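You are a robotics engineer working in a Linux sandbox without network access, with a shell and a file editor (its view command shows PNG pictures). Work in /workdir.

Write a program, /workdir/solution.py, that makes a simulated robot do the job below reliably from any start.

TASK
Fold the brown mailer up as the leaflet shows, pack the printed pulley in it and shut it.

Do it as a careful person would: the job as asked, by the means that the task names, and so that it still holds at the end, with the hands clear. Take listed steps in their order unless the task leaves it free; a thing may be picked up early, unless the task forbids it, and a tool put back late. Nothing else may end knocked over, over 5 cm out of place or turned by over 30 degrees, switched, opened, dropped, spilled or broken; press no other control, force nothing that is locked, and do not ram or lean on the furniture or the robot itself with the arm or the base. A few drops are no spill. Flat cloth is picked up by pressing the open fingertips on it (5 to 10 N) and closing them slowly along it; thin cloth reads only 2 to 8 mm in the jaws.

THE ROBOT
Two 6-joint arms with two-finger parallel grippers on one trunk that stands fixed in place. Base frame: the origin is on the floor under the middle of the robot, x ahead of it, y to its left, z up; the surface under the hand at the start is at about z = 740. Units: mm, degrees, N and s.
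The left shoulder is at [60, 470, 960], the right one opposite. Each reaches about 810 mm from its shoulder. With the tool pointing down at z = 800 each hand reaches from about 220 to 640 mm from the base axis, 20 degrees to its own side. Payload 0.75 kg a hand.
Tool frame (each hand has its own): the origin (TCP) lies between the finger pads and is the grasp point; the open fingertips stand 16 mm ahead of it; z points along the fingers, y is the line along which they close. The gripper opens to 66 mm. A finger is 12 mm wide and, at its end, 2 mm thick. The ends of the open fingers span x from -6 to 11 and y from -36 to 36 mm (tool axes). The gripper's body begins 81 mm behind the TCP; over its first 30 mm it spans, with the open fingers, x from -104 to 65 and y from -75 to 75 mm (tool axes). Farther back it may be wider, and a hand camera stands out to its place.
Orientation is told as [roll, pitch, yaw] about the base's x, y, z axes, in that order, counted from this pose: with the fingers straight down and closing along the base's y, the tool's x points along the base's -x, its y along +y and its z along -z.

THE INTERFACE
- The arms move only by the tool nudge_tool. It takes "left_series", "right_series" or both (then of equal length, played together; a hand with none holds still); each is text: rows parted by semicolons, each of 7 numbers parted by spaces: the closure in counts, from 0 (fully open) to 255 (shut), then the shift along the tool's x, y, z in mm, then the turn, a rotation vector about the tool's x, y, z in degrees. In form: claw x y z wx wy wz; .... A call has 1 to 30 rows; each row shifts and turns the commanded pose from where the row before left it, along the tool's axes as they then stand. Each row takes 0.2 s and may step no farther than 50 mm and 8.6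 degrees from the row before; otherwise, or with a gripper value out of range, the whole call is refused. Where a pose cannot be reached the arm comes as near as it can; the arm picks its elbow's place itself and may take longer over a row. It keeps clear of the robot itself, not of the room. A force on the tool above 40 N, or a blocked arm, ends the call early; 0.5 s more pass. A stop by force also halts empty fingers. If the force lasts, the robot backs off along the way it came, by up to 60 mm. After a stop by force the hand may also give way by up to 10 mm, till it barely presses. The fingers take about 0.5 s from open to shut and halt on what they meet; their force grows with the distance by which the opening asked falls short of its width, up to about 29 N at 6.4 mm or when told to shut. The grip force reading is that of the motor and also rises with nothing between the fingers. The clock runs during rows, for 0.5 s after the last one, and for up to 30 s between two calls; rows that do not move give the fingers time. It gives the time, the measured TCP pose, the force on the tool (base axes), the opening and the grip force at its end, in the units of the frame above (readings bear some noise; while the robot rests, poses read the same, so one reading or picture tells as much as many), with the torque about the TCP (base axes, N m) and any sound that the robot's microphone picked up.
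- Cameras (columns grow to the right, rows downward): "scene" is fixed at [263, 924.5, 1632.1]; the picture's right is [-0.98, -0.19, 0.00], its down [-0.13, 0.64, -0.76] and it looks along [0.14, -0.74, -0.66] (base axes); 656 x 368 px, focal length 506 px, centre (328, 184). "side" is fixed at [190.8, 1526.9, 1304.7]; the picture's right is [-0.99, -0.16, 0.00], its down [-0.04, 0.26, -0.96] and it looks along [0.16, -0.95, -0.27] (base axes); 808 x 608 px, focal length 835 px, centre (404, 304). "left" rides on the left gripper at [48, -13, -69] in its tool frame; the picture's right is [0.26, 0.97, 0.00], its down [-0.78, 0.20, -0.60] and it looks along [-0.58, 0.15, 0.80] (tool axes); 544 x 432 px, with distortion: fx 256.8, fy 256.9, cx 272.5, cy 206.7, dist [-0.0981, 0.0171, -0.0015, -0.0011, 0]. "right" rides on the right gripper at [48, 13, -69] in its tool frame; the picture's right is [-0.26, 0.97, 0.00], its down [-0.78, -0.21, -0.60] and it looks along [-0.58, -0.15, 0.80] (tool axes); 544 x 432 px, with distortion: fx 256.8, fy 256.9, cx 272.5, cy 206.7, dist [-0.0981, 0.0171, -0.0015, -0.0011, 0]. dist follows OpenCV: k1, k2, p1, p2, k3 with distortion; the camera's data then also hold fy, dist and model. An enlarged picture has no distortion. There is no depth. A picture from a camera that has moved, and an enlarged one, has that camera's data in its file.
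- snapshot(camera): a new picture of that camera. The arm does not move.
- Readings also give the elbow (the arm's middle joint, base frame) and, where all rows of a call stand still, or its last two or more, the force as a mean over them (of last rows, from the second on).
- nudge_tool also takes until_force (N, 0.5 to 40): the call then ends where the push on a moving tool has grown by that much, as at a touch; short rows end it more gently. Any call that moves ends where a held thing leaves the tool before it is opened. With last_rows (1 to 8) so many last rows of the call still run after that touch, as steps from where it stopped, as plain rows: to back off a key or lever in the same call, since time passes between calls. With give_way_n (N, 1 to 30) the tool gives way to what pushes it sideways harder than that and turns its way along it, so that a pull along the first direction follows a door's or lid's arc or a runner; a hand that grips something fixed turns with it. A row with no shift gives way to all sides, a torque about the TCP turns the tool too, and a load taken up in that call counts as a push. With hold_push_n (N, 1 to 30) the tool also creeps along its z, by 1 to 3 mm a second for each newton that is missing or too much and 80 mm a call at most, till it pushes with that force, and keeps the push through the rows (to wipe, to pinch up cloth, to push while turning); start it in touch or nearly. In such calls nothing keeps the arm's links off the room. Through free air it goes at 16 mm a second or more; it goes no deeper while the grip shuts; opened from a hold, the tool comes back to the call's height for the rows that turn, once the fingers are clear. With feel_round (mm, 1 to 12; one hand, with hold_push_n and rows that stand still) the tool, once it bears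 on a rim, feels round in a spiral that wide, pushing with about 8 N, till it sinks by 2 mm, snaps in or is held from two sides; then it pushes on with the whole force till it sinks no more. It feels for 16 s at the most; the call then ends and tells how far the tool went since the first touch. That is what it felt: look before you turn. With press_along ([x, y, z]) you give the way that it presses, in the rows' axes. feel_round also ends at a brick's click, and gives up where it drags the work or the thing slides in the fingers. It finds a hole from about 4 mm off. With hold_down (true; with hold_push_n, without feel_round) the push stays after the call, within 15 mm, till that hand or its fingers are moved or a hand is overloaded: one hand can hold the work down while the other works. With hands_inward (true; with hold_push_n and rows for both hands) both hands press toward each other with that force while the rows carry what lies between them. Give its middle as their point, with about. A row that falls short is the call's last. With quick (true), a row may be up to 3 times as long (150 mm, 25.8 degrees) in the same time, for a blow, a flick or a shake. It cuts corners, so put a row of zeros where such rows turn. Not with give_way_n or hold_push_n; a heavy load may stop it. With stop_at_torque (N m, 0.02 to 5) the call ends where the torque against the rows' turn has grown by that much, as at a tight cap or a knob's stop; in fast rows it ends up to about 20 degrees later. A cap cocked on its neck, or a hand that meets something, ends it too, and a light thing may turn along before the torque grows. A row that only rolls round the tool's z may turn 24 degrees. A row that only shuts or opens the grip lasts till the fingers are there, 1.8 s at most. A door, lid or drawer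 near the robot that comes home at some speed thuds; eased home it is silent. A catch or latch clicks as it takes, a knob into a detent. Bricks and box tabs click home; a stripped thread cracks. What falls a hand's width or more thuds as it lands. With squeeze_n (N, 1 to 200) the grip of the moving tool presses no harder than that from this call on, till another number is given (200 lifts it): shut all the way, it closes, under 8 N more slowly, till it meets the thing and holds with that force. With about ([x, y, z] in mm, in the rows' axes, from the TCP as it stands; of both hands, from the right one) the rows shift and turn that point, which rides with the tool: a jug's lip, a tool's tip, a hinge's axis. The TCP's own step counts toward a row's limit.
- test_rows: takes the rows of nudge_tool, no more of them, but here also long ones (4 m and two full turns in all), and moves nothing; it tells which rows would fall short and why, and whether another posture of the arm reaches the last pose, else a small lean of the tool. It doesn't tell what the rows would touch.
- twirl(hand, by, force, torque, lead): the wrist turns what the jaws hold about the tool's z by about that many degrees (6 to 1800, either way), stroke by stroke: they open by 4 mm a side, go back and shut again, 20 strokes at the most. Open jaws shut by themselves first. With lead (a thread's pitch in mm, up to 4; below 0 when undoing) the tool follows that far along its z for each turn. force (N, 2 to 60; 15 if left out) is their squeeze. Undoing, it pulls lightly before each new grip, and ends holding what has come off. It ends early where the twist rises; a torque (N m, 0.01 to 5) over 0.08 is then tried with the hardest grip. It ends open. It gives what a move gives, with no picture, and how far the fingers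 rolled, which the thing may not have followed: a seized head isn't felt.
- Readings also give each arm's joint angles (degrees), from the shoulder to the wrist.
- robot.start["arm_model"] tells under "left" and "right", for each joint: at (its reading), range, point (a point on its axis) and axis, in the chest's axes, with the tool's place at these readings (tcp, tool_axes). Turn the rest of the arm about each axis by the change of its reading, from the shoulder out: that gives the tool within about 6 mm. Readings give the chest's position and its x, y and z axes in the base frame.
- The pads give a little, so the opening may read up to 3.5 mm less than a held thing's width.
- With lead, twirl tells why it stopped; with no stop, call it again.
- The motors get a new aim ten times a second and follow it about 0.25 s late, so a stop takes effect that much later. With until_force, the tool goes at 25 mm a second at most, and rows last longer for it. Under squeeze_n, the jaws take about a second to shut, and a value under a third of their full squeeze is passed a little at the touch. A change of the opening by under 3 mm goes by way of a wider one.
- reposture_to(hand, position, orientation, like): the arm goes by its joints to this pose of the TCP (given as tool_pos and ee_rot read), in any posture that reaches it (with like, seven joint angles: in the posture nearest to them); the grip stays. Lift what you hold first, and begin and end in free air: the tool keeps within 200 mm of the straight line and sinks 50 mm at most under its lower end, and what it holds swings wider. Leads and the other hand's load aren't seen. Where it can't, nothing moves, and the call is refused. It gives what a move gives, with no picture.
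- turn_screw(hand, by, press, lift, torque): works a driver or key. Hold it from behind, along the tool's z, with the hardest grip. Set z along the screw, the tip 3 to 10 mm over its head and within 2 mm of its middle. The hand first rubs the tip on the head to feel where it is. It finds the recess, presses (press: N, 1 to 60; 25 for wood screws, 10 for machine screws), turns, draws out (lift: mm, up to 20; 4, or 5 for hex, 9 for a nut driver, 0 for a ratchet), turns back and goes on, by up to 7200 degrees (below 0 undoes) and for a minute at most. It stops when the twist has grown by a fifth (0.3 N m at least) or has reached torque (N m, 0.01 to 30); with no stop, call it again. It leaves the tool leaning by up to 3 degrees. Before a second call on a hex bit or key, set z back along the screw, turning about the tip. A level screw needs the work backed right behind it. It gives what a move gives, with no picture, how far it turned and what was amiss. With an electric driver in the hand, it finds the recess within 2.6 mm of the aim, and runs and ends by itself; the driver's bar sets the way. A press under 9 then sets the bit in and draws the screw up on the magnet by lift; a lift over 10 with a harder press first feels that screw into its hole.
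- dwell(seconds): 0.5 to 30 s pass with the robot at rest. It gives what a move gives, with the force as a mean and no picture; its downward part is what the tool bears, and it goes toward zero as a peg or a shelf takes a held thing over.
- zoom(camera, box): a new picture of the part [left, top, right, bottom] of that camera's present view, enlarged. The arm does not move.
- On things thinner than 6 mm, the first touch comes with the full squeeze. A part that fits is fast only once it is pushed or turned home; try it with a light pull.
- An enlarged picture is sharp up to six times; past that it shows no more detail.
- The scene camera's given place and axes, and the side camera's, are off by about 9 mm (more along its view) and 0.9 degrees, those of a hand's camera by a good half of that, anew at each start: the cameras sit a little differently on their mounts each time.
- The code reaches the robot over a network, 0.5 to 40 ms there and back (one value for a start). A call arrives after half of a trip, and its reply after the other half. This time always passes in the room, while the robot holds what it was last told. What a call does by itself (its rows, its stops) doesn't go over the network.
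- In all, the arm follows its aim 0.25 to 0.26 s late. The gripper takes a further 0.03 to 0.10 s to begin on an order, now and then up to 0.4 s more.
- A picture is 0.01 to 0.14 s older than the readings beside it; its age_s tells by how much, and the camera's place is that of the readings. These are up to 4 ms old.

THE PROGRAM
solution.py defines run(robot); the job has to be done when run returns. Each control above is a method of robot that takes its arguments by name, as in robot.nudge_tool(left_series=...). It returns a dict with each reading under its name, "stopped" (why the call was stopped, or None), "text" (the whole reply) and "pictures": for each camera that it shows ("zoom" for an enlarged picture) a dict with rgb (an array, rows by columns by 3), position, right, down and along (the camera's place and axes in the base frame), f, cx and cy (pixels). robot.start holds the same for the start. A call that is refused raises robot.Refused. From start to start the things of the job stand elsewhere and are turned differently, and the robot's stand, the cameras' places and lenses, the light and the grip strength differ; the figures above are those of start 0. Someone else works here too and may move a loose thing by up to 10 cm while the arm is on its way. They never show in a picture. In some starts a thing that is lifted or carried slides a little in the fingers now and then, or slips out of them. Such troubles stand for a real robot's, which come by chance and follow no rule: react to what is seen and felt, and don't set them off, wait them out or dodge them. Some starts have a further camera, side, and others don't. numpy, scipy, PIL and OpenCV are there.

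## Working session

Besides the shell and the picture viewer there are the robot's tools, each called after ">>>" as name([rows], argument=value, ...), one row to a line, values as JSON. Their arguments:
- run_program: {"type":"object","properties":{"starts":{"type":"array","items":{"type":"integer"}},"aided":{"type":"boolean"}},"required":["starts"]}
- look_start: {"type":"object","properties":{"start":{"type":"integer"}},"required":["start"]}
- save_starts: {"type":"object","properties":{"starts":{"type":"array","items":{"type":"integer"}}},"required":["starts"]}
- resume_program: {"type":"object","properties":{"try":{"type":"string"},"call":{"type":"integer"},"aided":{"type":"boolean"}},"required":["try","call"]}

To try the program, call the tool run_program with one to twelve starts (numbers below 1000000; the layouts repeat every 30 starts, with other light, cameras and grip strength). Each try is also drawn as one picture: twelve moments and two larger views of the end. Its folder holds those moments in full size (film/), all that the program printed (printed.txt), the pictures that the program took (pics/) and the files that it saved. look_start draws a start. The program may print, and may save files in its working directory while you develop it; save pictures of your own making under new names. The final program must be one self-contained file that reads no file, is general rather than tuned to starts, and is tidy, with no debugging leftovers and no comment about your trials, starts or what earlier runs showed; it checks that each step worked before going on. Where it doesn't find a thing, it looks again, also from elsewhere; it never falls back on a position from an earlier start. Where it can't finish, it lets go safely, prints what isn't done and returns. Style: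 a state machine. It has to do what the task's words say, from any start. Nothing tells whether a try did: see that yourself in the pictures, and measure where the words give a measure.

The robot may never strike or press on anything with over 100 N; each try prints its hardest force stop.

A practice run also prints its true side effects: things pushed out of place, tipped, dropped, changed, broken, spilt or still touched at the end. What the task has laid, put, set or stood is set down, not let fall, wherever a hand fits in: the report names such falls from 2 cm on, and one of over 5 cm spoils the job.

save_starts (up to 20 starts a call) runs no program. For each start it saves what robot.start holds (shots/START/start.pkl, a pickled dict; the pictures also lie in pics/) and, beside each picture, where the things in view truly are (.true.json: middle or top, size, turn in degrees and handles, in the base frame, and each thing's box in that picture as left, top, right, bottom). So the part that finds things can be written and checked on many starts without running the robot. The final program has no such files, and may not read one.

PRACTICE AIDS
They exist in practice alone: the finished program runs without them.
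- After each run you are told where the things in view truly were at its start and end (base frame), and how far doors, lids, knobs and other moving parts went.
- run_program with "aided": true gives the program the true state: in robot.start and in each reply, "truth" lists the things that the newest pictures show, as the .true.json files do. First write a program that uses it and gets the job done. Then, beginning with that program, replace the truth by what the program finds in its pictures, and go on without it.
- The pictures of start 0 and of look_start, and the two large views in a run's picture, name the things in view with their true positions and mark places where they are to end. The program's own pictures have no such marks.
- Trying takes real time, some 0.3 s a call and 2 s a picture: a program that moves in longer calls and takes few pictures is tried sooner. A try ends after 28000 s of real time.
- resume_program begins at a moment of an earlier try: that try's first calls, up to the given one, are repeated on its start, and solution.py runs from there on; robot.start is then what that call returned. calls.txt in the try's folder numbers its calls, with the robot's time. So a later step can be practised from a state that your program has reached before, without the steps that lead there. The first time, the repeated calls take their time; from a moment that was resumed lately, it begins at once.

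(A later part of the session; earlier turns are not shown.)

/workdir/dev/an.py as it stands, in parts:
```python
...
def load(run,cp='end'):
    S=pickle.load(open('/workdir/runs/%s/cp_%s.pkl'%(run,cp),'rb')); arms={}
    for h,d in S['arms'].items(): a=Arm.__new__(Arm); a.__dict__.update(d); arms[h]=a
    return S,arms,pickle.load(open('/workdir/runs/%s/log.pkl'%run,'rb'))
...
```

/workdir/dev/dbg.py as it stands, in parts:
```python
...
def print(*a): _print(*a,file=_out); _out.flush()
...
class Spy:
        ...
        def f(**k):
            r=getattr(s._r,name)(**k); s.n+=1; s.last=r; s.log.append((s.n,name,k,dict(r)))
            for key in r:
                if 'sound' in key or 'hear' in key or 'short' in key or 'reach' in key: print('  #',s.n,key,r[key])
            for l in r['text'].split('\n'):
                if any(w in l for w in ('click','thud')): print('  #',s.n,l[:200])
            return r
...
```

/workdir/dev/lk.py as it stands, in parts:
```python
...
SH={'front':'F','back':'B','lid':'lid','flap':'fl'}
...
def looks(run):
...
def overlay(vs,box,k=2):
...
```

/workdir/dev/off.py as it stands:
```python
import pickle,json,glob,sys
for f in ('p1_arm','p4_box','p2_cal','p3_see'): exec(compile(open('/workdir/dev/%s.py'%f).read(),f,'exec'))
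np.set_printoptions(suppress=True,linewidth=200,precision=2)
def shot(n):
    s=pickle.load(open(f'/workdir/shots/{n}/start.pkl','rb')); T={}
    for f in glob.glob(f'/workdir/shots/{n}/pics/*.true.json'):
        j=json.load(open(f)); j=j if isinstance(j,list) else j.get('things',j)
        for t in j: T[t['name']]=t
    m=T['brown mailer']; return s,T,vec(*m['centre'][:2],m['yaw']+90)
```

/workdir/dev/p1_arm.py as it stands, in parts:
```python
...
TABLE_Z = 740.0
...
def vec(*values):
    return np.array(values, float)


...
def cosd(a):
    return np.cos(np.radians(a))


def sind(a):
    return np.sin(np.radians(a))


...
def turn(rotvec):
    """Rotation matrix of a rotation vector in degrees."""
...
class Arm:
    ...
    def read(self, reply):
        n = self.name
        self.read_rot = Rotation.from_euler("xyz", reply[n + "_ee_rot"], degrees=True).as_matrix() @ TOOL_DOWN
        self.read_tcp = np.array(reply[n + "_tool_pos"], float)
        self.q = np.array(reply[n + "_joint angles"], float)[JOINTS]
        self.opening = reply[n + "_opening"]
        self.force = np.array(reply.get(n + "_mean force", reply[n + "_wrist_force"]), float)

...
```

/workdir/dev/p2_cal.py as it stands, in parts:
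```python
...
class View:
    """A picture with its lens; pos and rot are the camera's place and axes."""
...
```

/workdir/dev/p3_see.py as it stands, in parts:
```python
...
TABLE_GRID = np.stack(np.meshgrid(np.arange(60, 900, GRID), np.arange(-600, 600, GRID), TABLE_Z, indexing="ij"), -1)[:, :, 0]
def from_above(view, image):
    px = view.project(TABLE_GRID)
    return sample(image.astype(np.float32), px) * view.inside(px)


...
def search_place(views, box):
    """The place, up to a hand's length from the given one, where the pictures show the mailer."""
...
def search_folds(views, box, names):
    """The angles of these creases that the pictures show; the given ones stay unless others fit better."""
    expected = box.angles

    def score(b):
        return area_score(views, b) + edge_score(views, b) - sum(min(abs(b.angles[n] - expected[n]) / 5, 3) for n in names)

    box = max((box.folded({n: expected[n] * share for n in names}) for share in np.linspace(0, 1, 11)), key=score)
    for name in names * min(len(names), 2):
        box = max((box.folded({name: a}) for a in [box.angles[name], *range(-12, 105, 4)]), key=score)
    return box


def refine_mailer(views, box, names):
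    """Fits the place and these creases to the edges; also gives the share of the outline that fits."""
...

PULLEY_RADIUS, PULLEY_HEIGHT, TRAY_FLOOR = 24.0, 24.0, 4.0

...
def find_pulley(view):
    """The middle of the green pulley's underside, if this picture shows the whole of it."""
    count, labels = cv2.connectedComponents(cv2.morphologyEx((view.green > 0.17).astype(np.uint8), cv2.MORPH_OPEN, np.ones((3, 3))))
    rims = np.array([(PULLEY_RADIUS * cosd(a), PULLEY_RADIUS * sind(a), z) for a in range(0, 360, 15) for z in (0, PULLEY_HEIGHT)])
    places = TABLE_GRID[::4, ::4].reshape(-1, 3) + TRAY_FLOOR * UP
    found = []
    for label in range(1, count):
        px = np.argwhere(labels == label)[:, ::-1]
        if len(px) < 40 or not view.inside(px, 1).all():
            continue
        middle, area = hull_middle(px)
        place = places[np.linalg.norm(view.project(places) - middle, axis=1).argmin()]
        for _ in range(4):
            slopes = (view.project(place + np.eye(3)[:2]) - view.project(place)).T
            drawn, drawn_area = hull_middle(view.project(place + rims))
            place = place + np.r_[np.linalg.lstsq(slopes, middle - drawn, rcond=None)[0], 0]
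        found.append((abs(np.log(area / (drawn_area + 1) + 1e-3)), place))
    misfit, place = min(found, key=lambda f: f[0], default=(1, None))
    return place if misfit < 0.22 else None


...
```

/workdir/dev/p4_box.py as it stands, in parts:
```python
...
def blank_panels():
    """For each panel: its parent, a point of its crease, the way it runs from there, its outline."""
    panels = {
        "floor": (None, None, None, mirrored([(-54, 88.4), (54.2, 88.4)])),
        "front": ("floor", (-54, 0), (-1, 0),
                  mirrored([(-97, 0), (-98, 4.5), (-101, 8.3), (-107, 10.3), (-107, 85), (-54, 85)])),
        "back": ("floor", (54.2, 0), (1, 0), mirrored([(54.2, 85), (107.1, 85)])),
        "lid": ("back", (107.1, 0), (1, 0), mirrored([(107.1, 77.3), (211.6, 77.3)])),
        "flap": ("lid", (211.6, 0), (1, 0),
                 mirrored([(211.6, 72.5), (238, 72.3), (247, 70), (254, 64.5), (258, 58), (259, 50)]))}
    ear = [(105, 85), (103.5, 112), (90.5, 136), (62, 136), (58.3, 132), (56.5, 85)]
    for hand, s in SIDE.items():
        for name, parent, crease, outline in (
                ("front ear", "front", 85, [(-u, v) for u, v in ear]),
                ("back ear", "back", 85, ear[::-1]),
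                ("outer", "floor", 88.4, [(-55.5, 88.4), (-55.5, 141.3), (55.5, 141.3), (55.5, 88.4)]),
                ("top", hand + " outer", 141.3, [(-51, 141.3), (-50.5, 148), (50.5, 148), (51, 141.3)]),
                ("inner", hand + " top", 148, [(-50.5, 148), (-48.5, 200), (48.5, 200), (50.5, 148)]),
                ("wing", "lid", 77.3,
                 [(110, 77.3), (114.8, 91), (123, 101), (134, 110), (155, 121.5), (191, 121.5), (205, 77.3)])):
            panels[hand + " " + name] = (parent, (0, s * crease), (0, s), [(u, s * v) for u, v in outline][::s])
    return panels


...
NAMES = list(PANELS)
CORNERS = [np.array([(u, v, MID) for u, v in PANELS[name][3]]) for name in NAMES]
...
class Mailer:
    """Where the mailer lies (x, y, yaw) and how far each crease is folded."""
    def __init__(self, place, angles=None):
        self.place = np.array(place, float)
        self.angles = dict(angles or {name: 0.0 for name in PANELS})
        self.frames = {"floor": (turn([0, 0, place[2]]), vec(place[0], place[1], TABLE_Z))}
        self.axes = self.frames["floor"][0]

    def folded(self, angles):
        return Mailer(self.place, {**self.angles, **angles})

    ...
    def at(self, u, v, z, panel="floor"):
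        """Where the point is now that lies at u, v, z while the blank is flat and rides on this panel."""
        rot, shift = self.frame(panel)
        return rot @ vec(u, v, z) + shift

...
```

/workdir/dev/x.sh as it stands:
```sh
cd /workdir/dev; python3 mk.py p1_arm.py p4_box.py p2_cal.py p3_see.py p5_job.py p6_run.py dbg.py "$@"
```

View /workdir/pics/m.png

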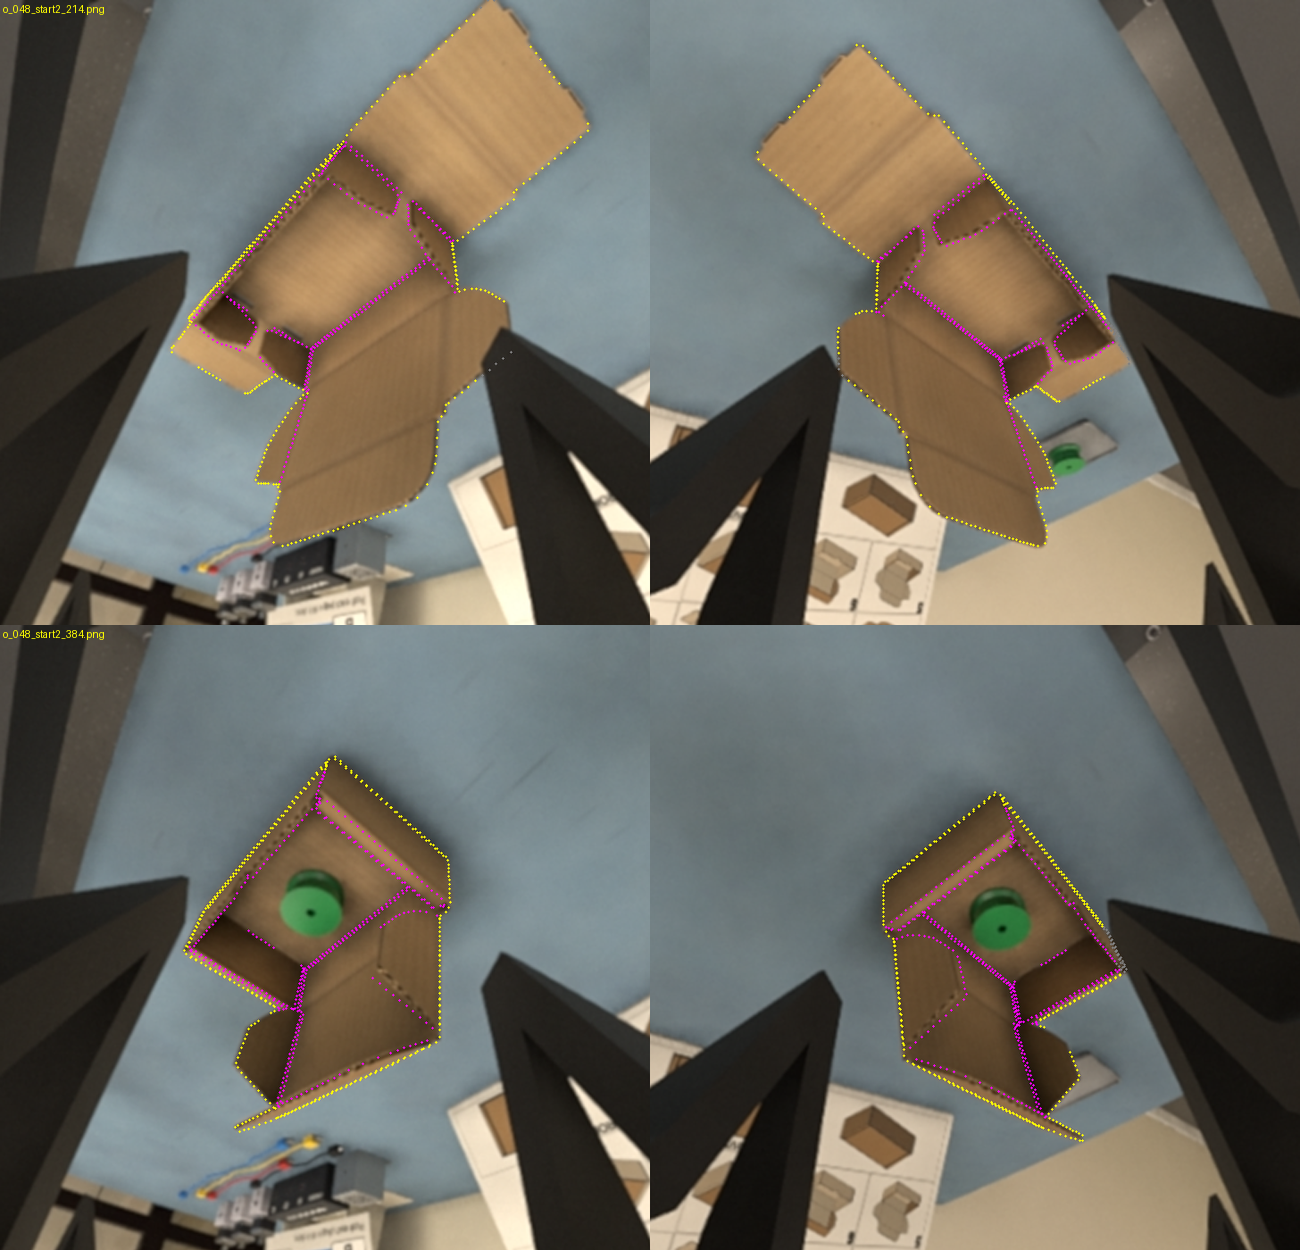

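```bash
cd /workdir/dev; python3 - <<'E'
s=open('p4_box.py').read()
s=s.replace('''        self.frames = {"floor": (turn([0, 0, place[2]]), vec(place[0], place[1], TABLE_Z))}
        self.axes = self.frames["floor"][0]
''','''        self.axes = turn([0, 0, place[2]])
        self.frames = {"table": (self.axes, vec(place[0], place[1], TABLE_Z))}
''').replace('"floor": (None, None, None,','"floor": ("table", (54.2, 0), (-1, 0),')
open('p4_box.py','w').write(s)
s=open('p3_see.py').read()
s=s.replace('''    box = max((box.folded({n: expected[n] * share for n in names}) for share in np.linspace(0, 1, 11)), key=score)
    for name in names * min(len(names), 2):
        box = max((box.folded({name: a}) for a in [box.angles[name], *range(-12, 105, 4)]), key=score)
    return box
''','''    found = []
    for b in (box, max((box.folded(dict.fromkeys(names, a)) for a in range(0, 91, 10)), key=score)):
        for name in names * min(len(names), 2):
            b = max((b.folded({name: a}) for a in [b.angles[name], *range(-12, 105, 4)]), key=score)
        found.append(b)
    return max(found, key=score)
''')
s=s.replace('''PULLEY_RADIUS, PULLEY_HEIGHT''','''def find_mailer(views, expected, names):
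    """The mailer as the pictures show it, these creases being in doubt, and the share of its outline that fits."""
    found = []
    for attempt in range(4):
        box = search_place(views, found[-1][0] if attempt > 1 else expected) if attempt else expected
        for _ in range(2):
            box, share = refine_mailer(views, search_folds(views, box, names), sorted({*NAMES[1:], *names}))
            if share > 0.93 and np.linalg.norm(box.place - expected.place) < 3:
                break
        found.append((box, share))
        if share > 0.88:
            break
    return max(found, key=lambda f: f[1])


PULLEY_RADIUS, PULLEY_HEIGHT''',1)
open('p3_see.py','w').write(s)
E
cat > lt.py <<'E'
exec(open('/workdir/dev/lk.py').read())
cv2.setNumThreads(1)
mode=sys.argv[1]; rng=np.random.default_rng(1)
for run in sys.argv[2:]:
    LS=list(looks(run)); print(run)
    for i,(n,vs,prior,true,seen) in enumerate(LS):
        last=LS[i-1][3] if i else Mailer([0,0,0])
        if mode=='undone':
            if i+1==len(LS): break
            prior,last=LS[i+1][2],true
        t=time.time(); names=[k for k in NAMES[1:] if abs(prior.angles[k]-last.angles[k])>5]
        if 'back' in names: names=['back','lid','floor']
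        if mode=='moved':
            a=rng.uniform(0,360); r=rng.uniform(20,100); prior=Mailer(prior.place+vec(r*cosd(a),r*sind(a),rng.uniform(-25,25)),prior.angles)
        b,sh=find_mailer(vs,prior,names)
        print(n,'%.0fs %.2f'%(time.time()-t,sh),(b.place-true.place).round().astype(int),[SH.get(k,k) for k in names],' '.join('%s %.0f/%.0f'%(SH[k],b.angles[k],true.angles[k]) for k in seen if abs(b.angles[k]-true.angles[k])>(3 if k in names else 9)),flush=True)
        cv2.imwrite('/workdir/pics/o_%s_%d.png'%(run,n),overlay(vs,b))
E
export OMP_NUM_THREADS=1 OPENBLAS_NUM_THREADS=1; python3 lt.py undone 048_start16 048_start11 | tr -d "'," > /tmp/a.txt & python3 lt.py moved 048_start2 045_start1 | tr -d "'," > /tmp/b.txt; wait; cat /tmp/a.txt /tmp/b.txt
```

```text
048_start16
95 1s 1.00 [-1  0  0] [F] 
115 3s 0.99 [0 0 0] [B lid floor] 
178 2s 0.98 [-1  0  0] [rfe rbe] 
209 2s 0.96 [-1  1  1] [lfe lbe] 
240 1s 0.98 [0 1 0] [] 
253 4s 0.99 [0 0 0] [lo lt li] lt 8/-0 li -8/0
290 4s 0.99 [0 0 0] [ro rt ri] 
329 1s 1.00 [0 2 0] [rw] 
351 1s 0.99 [0 1 0] [lw] 
374 1s 0.99 [1 1 0] [] 
396 1s 0.99 [1 1 0] [fl] 
419 3s 1.00 [0 1 0] [lid fl] 
048_start11
73 1s 1.00 [0 0 0] [F] 
93 3s 0.98 [ 0  0 -1] [B lid floor] 
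141 2s 0.95 [ 0  0 -1] [rfe rbe] 
172 2s 0.98 [0 1 0] [lfe lbe] 
203 1s 0.99 [ 0  0 -1] [] 
216 3s 0.99 [ 0  0 -1] [lo lt li] lo 3/0 li -3/1
265 3s 0.98 [0 1 0] [ro rt ri] rt 5/1 ri 4/1
312 1s 0.99 [ 1  1 -1] [rw] 
332 1s 0.99 [ 0  1 -1] [lw] 
355 1s 0.99 [ 1  1 -1] [] 
377 1s 0.99 [ 1  1 -1] [fl] 
398 2s 1.00 [1 1 0] [lid fl] 
048_start2
70 10s 1.00 [ 0  0 -1] [F lfe] 
90 2s 0.97 [ 0  1 -1] [F] F 80/85
139 6s 0.99 [ 0  0 -1] [B lid floor] 
170 10s 0.98 [-1  0 -1] [rfe rbe] 
201 10s 0.99 [-1  0 -1] [lfe lbe] 
214 1s 1.00 [0 0 0] [] 
256 7s 0.99 [ 0  0 -1] [lo lt li] lt 99/80 li 88/99
299 13s 1.00 [1 0 0] [ro rt ri] rt 95/80 ri 92/99
318 5s 1.00 [1 0 0] [rw] rw 95/92
341 2s 0.99 [0 0 0] [lw] 
361 1s 0.99 [0 0 0] [] 
384 5s 1.00 [ 0  0 -1] [fl] rt 82/93 ri 98/86
422 9s 0.99 [ 0  1 -1] [lid fl] lid 101/91
045_start1
68 3s 1.00 [0 0 0] [] 
81 3s 1.00 [0 1 1] [] 
101 4s 0.99 [1 0 1] [F] lfe 6/-3
126 3s 0.93 [ 4 -1  0] [] B -7/10
```

```bash
cd /workdir/dev; cat dry.py t.py; cat > rm.py <<'E'
exec(open('/workdir/dev/off.py').read())
d='/workdir/runs/'+sys.argv[1]; room=pickle.load(open(d+'/room.pkl','rb')); log={e[0]:e for e in pickle.load(open(d+'/log.pkl','rb'))}; K,_=pickle.load(open(d+'/views.pkl','rb'))
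S=pickle.load(open(d+'/cp_end.pkl','rb')); ims=[]
k=[k for k in K if k['cam']=='scene'][0]; v=View(log[k['n']][3]['pictures']['scene'])
a=np.dstack([from_above(v,v.rgb[...,c]) for c in (2,1,0)]).astype(np.uint8); b=np.dstack([np.clip(128+room*3,0,255)]*3).astype(np.uint8)
for im in (a,b):
    im=cv2.resize(im,None,fx=2,fy=2); box=Mailer(S['job']['work'])
    for c in CORNERS: cv2.polylines(im,[(((c@box.axes.T+box.at(0,0,0))[:,:2]-TABLE_GRID[0,0,:2])[:,::-1]/2).astype(np.int32)],True,(0,255,255))
    ims.append(im[::-1,::-1])
cv2.imwrite('/workdir/pics/m.png',np.hstack(ims))
E
python3 rm.py 048_start7
```

```text
import pickle,sys,inspect
from scipy.spatial import cKDTree
for f in ('p1_arm','p4_box','p2_cal','p3_see','p5_job','p6_run'): exec(compile(open('/workdir/dev/%s.py'%f).read(),f,'exec'))
np.set_printoptions(suppress=True,linewidth=200,precision=0)
START=pickle.load(open('/workdir/shots/1/start.pkl','rb'))
LOW=[]
def rep(*a): pass
def cp(*a): pass
def pic(*a,**k): pass
def fine(*a): pass
def sync(): pass
def boxpts(x,y,s,d=10):
    g=[np.linspace(a,b,max(2,int((b-a)/d)+1)) for a,b in (x,y,s)]; P=np.stack(np.meshgrid(*g,indexing='ij'),-1); m=np.ones(P.shape[:3],bool); m[1:-1,1:-1,1:-1]=False
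    P=P[m]; P[:,2]=15.5-P[:,2]; return P
PARTS={'rail':boxpts((-30,20),(-75,75),(97,125)),'cam':boxpts((20,65),(-22,22),(82,105)),'body':boxpts((-28,28),(-32,32),(97,225)),'mount':boxpts((-104,-20),(-25,25),(105,170))}
def fingers(o):
    P=[]
    for s in list(range(0,30,3))+list(range(30,98,8)):
        f=min(s/70,1)
        for x in np.linspace(-1-25*f,9+14*f,3 if s<20 else 5):
            for y in (7*f,2+29*f):
                for k in(-1,1): P.append((x,k*(o/2+y),15.5-s))
    return np.array(P)
def handpts(a):
    tip,R=a.pose; o=66*(1-a.claw/255); F=fingers(o); d={'tip':F[F[:,2]>5],'finger':F[F[:,2]<=5],**PARTS}
    d={k:(P-TIP)@R.T+tip for k,P in d.items()}
    pts=a.chain(a.q)[2]; ax=unit(pts[4]-pts[2]); e1=unit(cross(ax,UP)); e2=cross(ax,e1)
    d['arm']=np.array([pts[4]-ax*t+28*(e1*cosd(w)+e2*sind(w)) for t in range(-20,200,20) for w in range(0,360,45)])
    return np.vstack(list(d.values())),np.concatenate([[k]*len(P) for k,P in d.items()])
def panel_dist(box,name,P):
    R,t=box.frame(name); L=(P-t)@R; poly=np.array(PANELS[name][3],float); A=poly; B=np.roll(poly,-1,0); D=B-A
    w=L[:,None,:2]-A; f=np.clip((w*D).sum(2)/(D*D).sum(1),0,1); d=np.linalg.norm(w-f[...,None]*D,axis=2).min(1)
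    ins=(((A[:,1]>L[:,1:2])!=(B[:,1]>L[:,1:2]))&(w[...,0]<w[...,1]*D[:,0]/np.where(D[:,1]==0,1,D[:,1]))).sum(1)%2==1
    return np.hypot(np.where(ins,0,d),np.maximum(abs(L[:,2]-MID)-MID,0))
class Dry(Body):
    def __init__(s):
        s.start=START; super().__init__(s); s.queue={h:[] for h in HANDS}; s.worst={}; s.rows=0; s.calls=0; s.job=None; s.skip=()
        for h,a in s.arms.items():
            def wrap(a=a,f=a.row_to):
                def g(tip,rot,claw,push):
                    r=f(tip,rot,claw,push); s.queue[a.name].append((a.aim_q.copy(),tip,claw)); return r
                return g
            a.row_to=wrap()
    def take(s,r): s.reply=r
    def dwell(s,**k): return {'stopped':None}
    def snapshot(s,**k): pass
    def note(s,key,val,info):
        if key not in s.worst or val<s.worst[key][0]: s.worst[key]=(val,info)
    def nudge_tool(s,**k):
        fr=[f for f in inspect.stack(0) if f.filename in('p5_job','p6_run') and f.function not in('go','press','follow')]; where='%s:%d'%(fr[0].function,fr[0].lineno) if fr else '-'
        if fr and fr[0].function=='travel' and len(fr)>1: where='tr@%s:%d'%(fr[1].function,fr[1].lineno)
        s.calls+=1
        for i in range(max(map(len,s.queue.values()))):
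            s.rows+=1
            for h,Q in s.queue.items():
                if i<len(Q):
                    a=s.arms[h]; q,tip,a.claw=Q[i]; s.note('speed',-abs(q-a.q).max(),(h[0],where)); a.q=q; a.opening=max(47 if 'pack' in where else 2.2,66*(1-a.claw/255))
                    s.note('miss',-np.linalg.norm(a.pose[0]-tip),(h[0],where)); s.note('q5',abs(q[4]),(h[0],where))
                    m=np.minimum(q-a.limits[:,0],a.limits[:,1]-q); s.note('limit',m.min(),(h[0],int(m.argmin())+1,where))
            H={h:handpts(a) for h,a in s.arms.items()}
            d,j=cKDTree(H['left'][0]).query(H['right'][0]); i0=d.argmin(); s.note('hands',d[i0],(H['left'][1][j[i0]],H['right'][1][i0],where))
            for h,(P,N) in H.items():
                LOW.append(((P[P[:,2]<775]-s.job.box.at(0,0,0))@s.job.box.axes,where))
                far=(N!='tip')&(N!='finger'); z=np.where(far,P[:,2]-740,99); s.note('table',z.min(),(h[0],N[z.argmin()],where))
                d=np.hypot(np.maximum(P[:,0]-180,0),np.maximum(abs(P[:,2]-803)-30,0)); s.note('stand',d.min(),(h[0],N[d.argmin()],where))
                d=np.where(abs(P[:,1])<260,(625+(P[:,2]-740)*.5-P[:,0])*.9,999); s.note('leaflet',d.min(),(h[0],N[d.argmin()],where))
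                for n in PANELS:
                    if n in s.skip or abs(s.job.box.frame(n)[0][2,2])>.999 and s.job.box.frame(n)[1][2]<741: continue
                    d=panel_dist(s.job.box,n,P); s.note(h[0].upper()+'>'+n,d.min(),(N[d.argmin()],where))
        s.queue={h:[] for h in HANDS}
        return {'stopped':None}
    def report(s,title):
        lim=dict(speed=-22,miss=-1,q5=14,limit=6,hands=25,table=12,stand=24,leaflet=10)
        o='; '.join('%s %.0f %s'%(k,v,' '.join(map(str,i))) for k,(v,i) in s.worst.items() if v<lim.get(k,5))
        if o: print(title,'|',o)
        s.worst={}
def new(place,**ang):
    b=Dry(); J=Job.__new__(Job); Hands.__init__(J,b); J.box=Mailer(place).folded({k.replace('_',' '):v for k,v in ang.items()}); b.job=J; J.work=vec(*place); J.packed=False
    J.travel(J.look_poses()); b.worst={}; b.rows=0
    return b,J
from dry import *
import dry
for place in eval(sys.argv[1]):
    b,J=new(place); print('#####',place)
    if len(sys.argv)>2:
        for g in J.calibration_poses(): J.travel(g,0)
        J.travel(J.look_poses()); b.report('cal')
    while (st:=J.next_step()):
        name,f,*args=st
        if 'pulley' in name:
            p=vec(520,290,744); J.travel({'left':J.over_pulley('left',p,50)},0); J.pack('left',p); J.packed=True
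        else: f(*args)
        if 'raise' in name: J.box=J.box.folded({args[1]:22 if args[1]=='front' else 12})
        if 'straight' in name: J.box=J.box.folded({'front':88,'back':88})
        b.worst={k:v for k,v in b.worst.items() if not('>' in k and v[1][0] in('tip','finger') and not v[1][1].startswith('tr@'))}
        b.report(name); J.travel(J.look_poses()); b.report(' look')
pickle.dump(LOW,open('/tmp/low.pkl','wb'))
```

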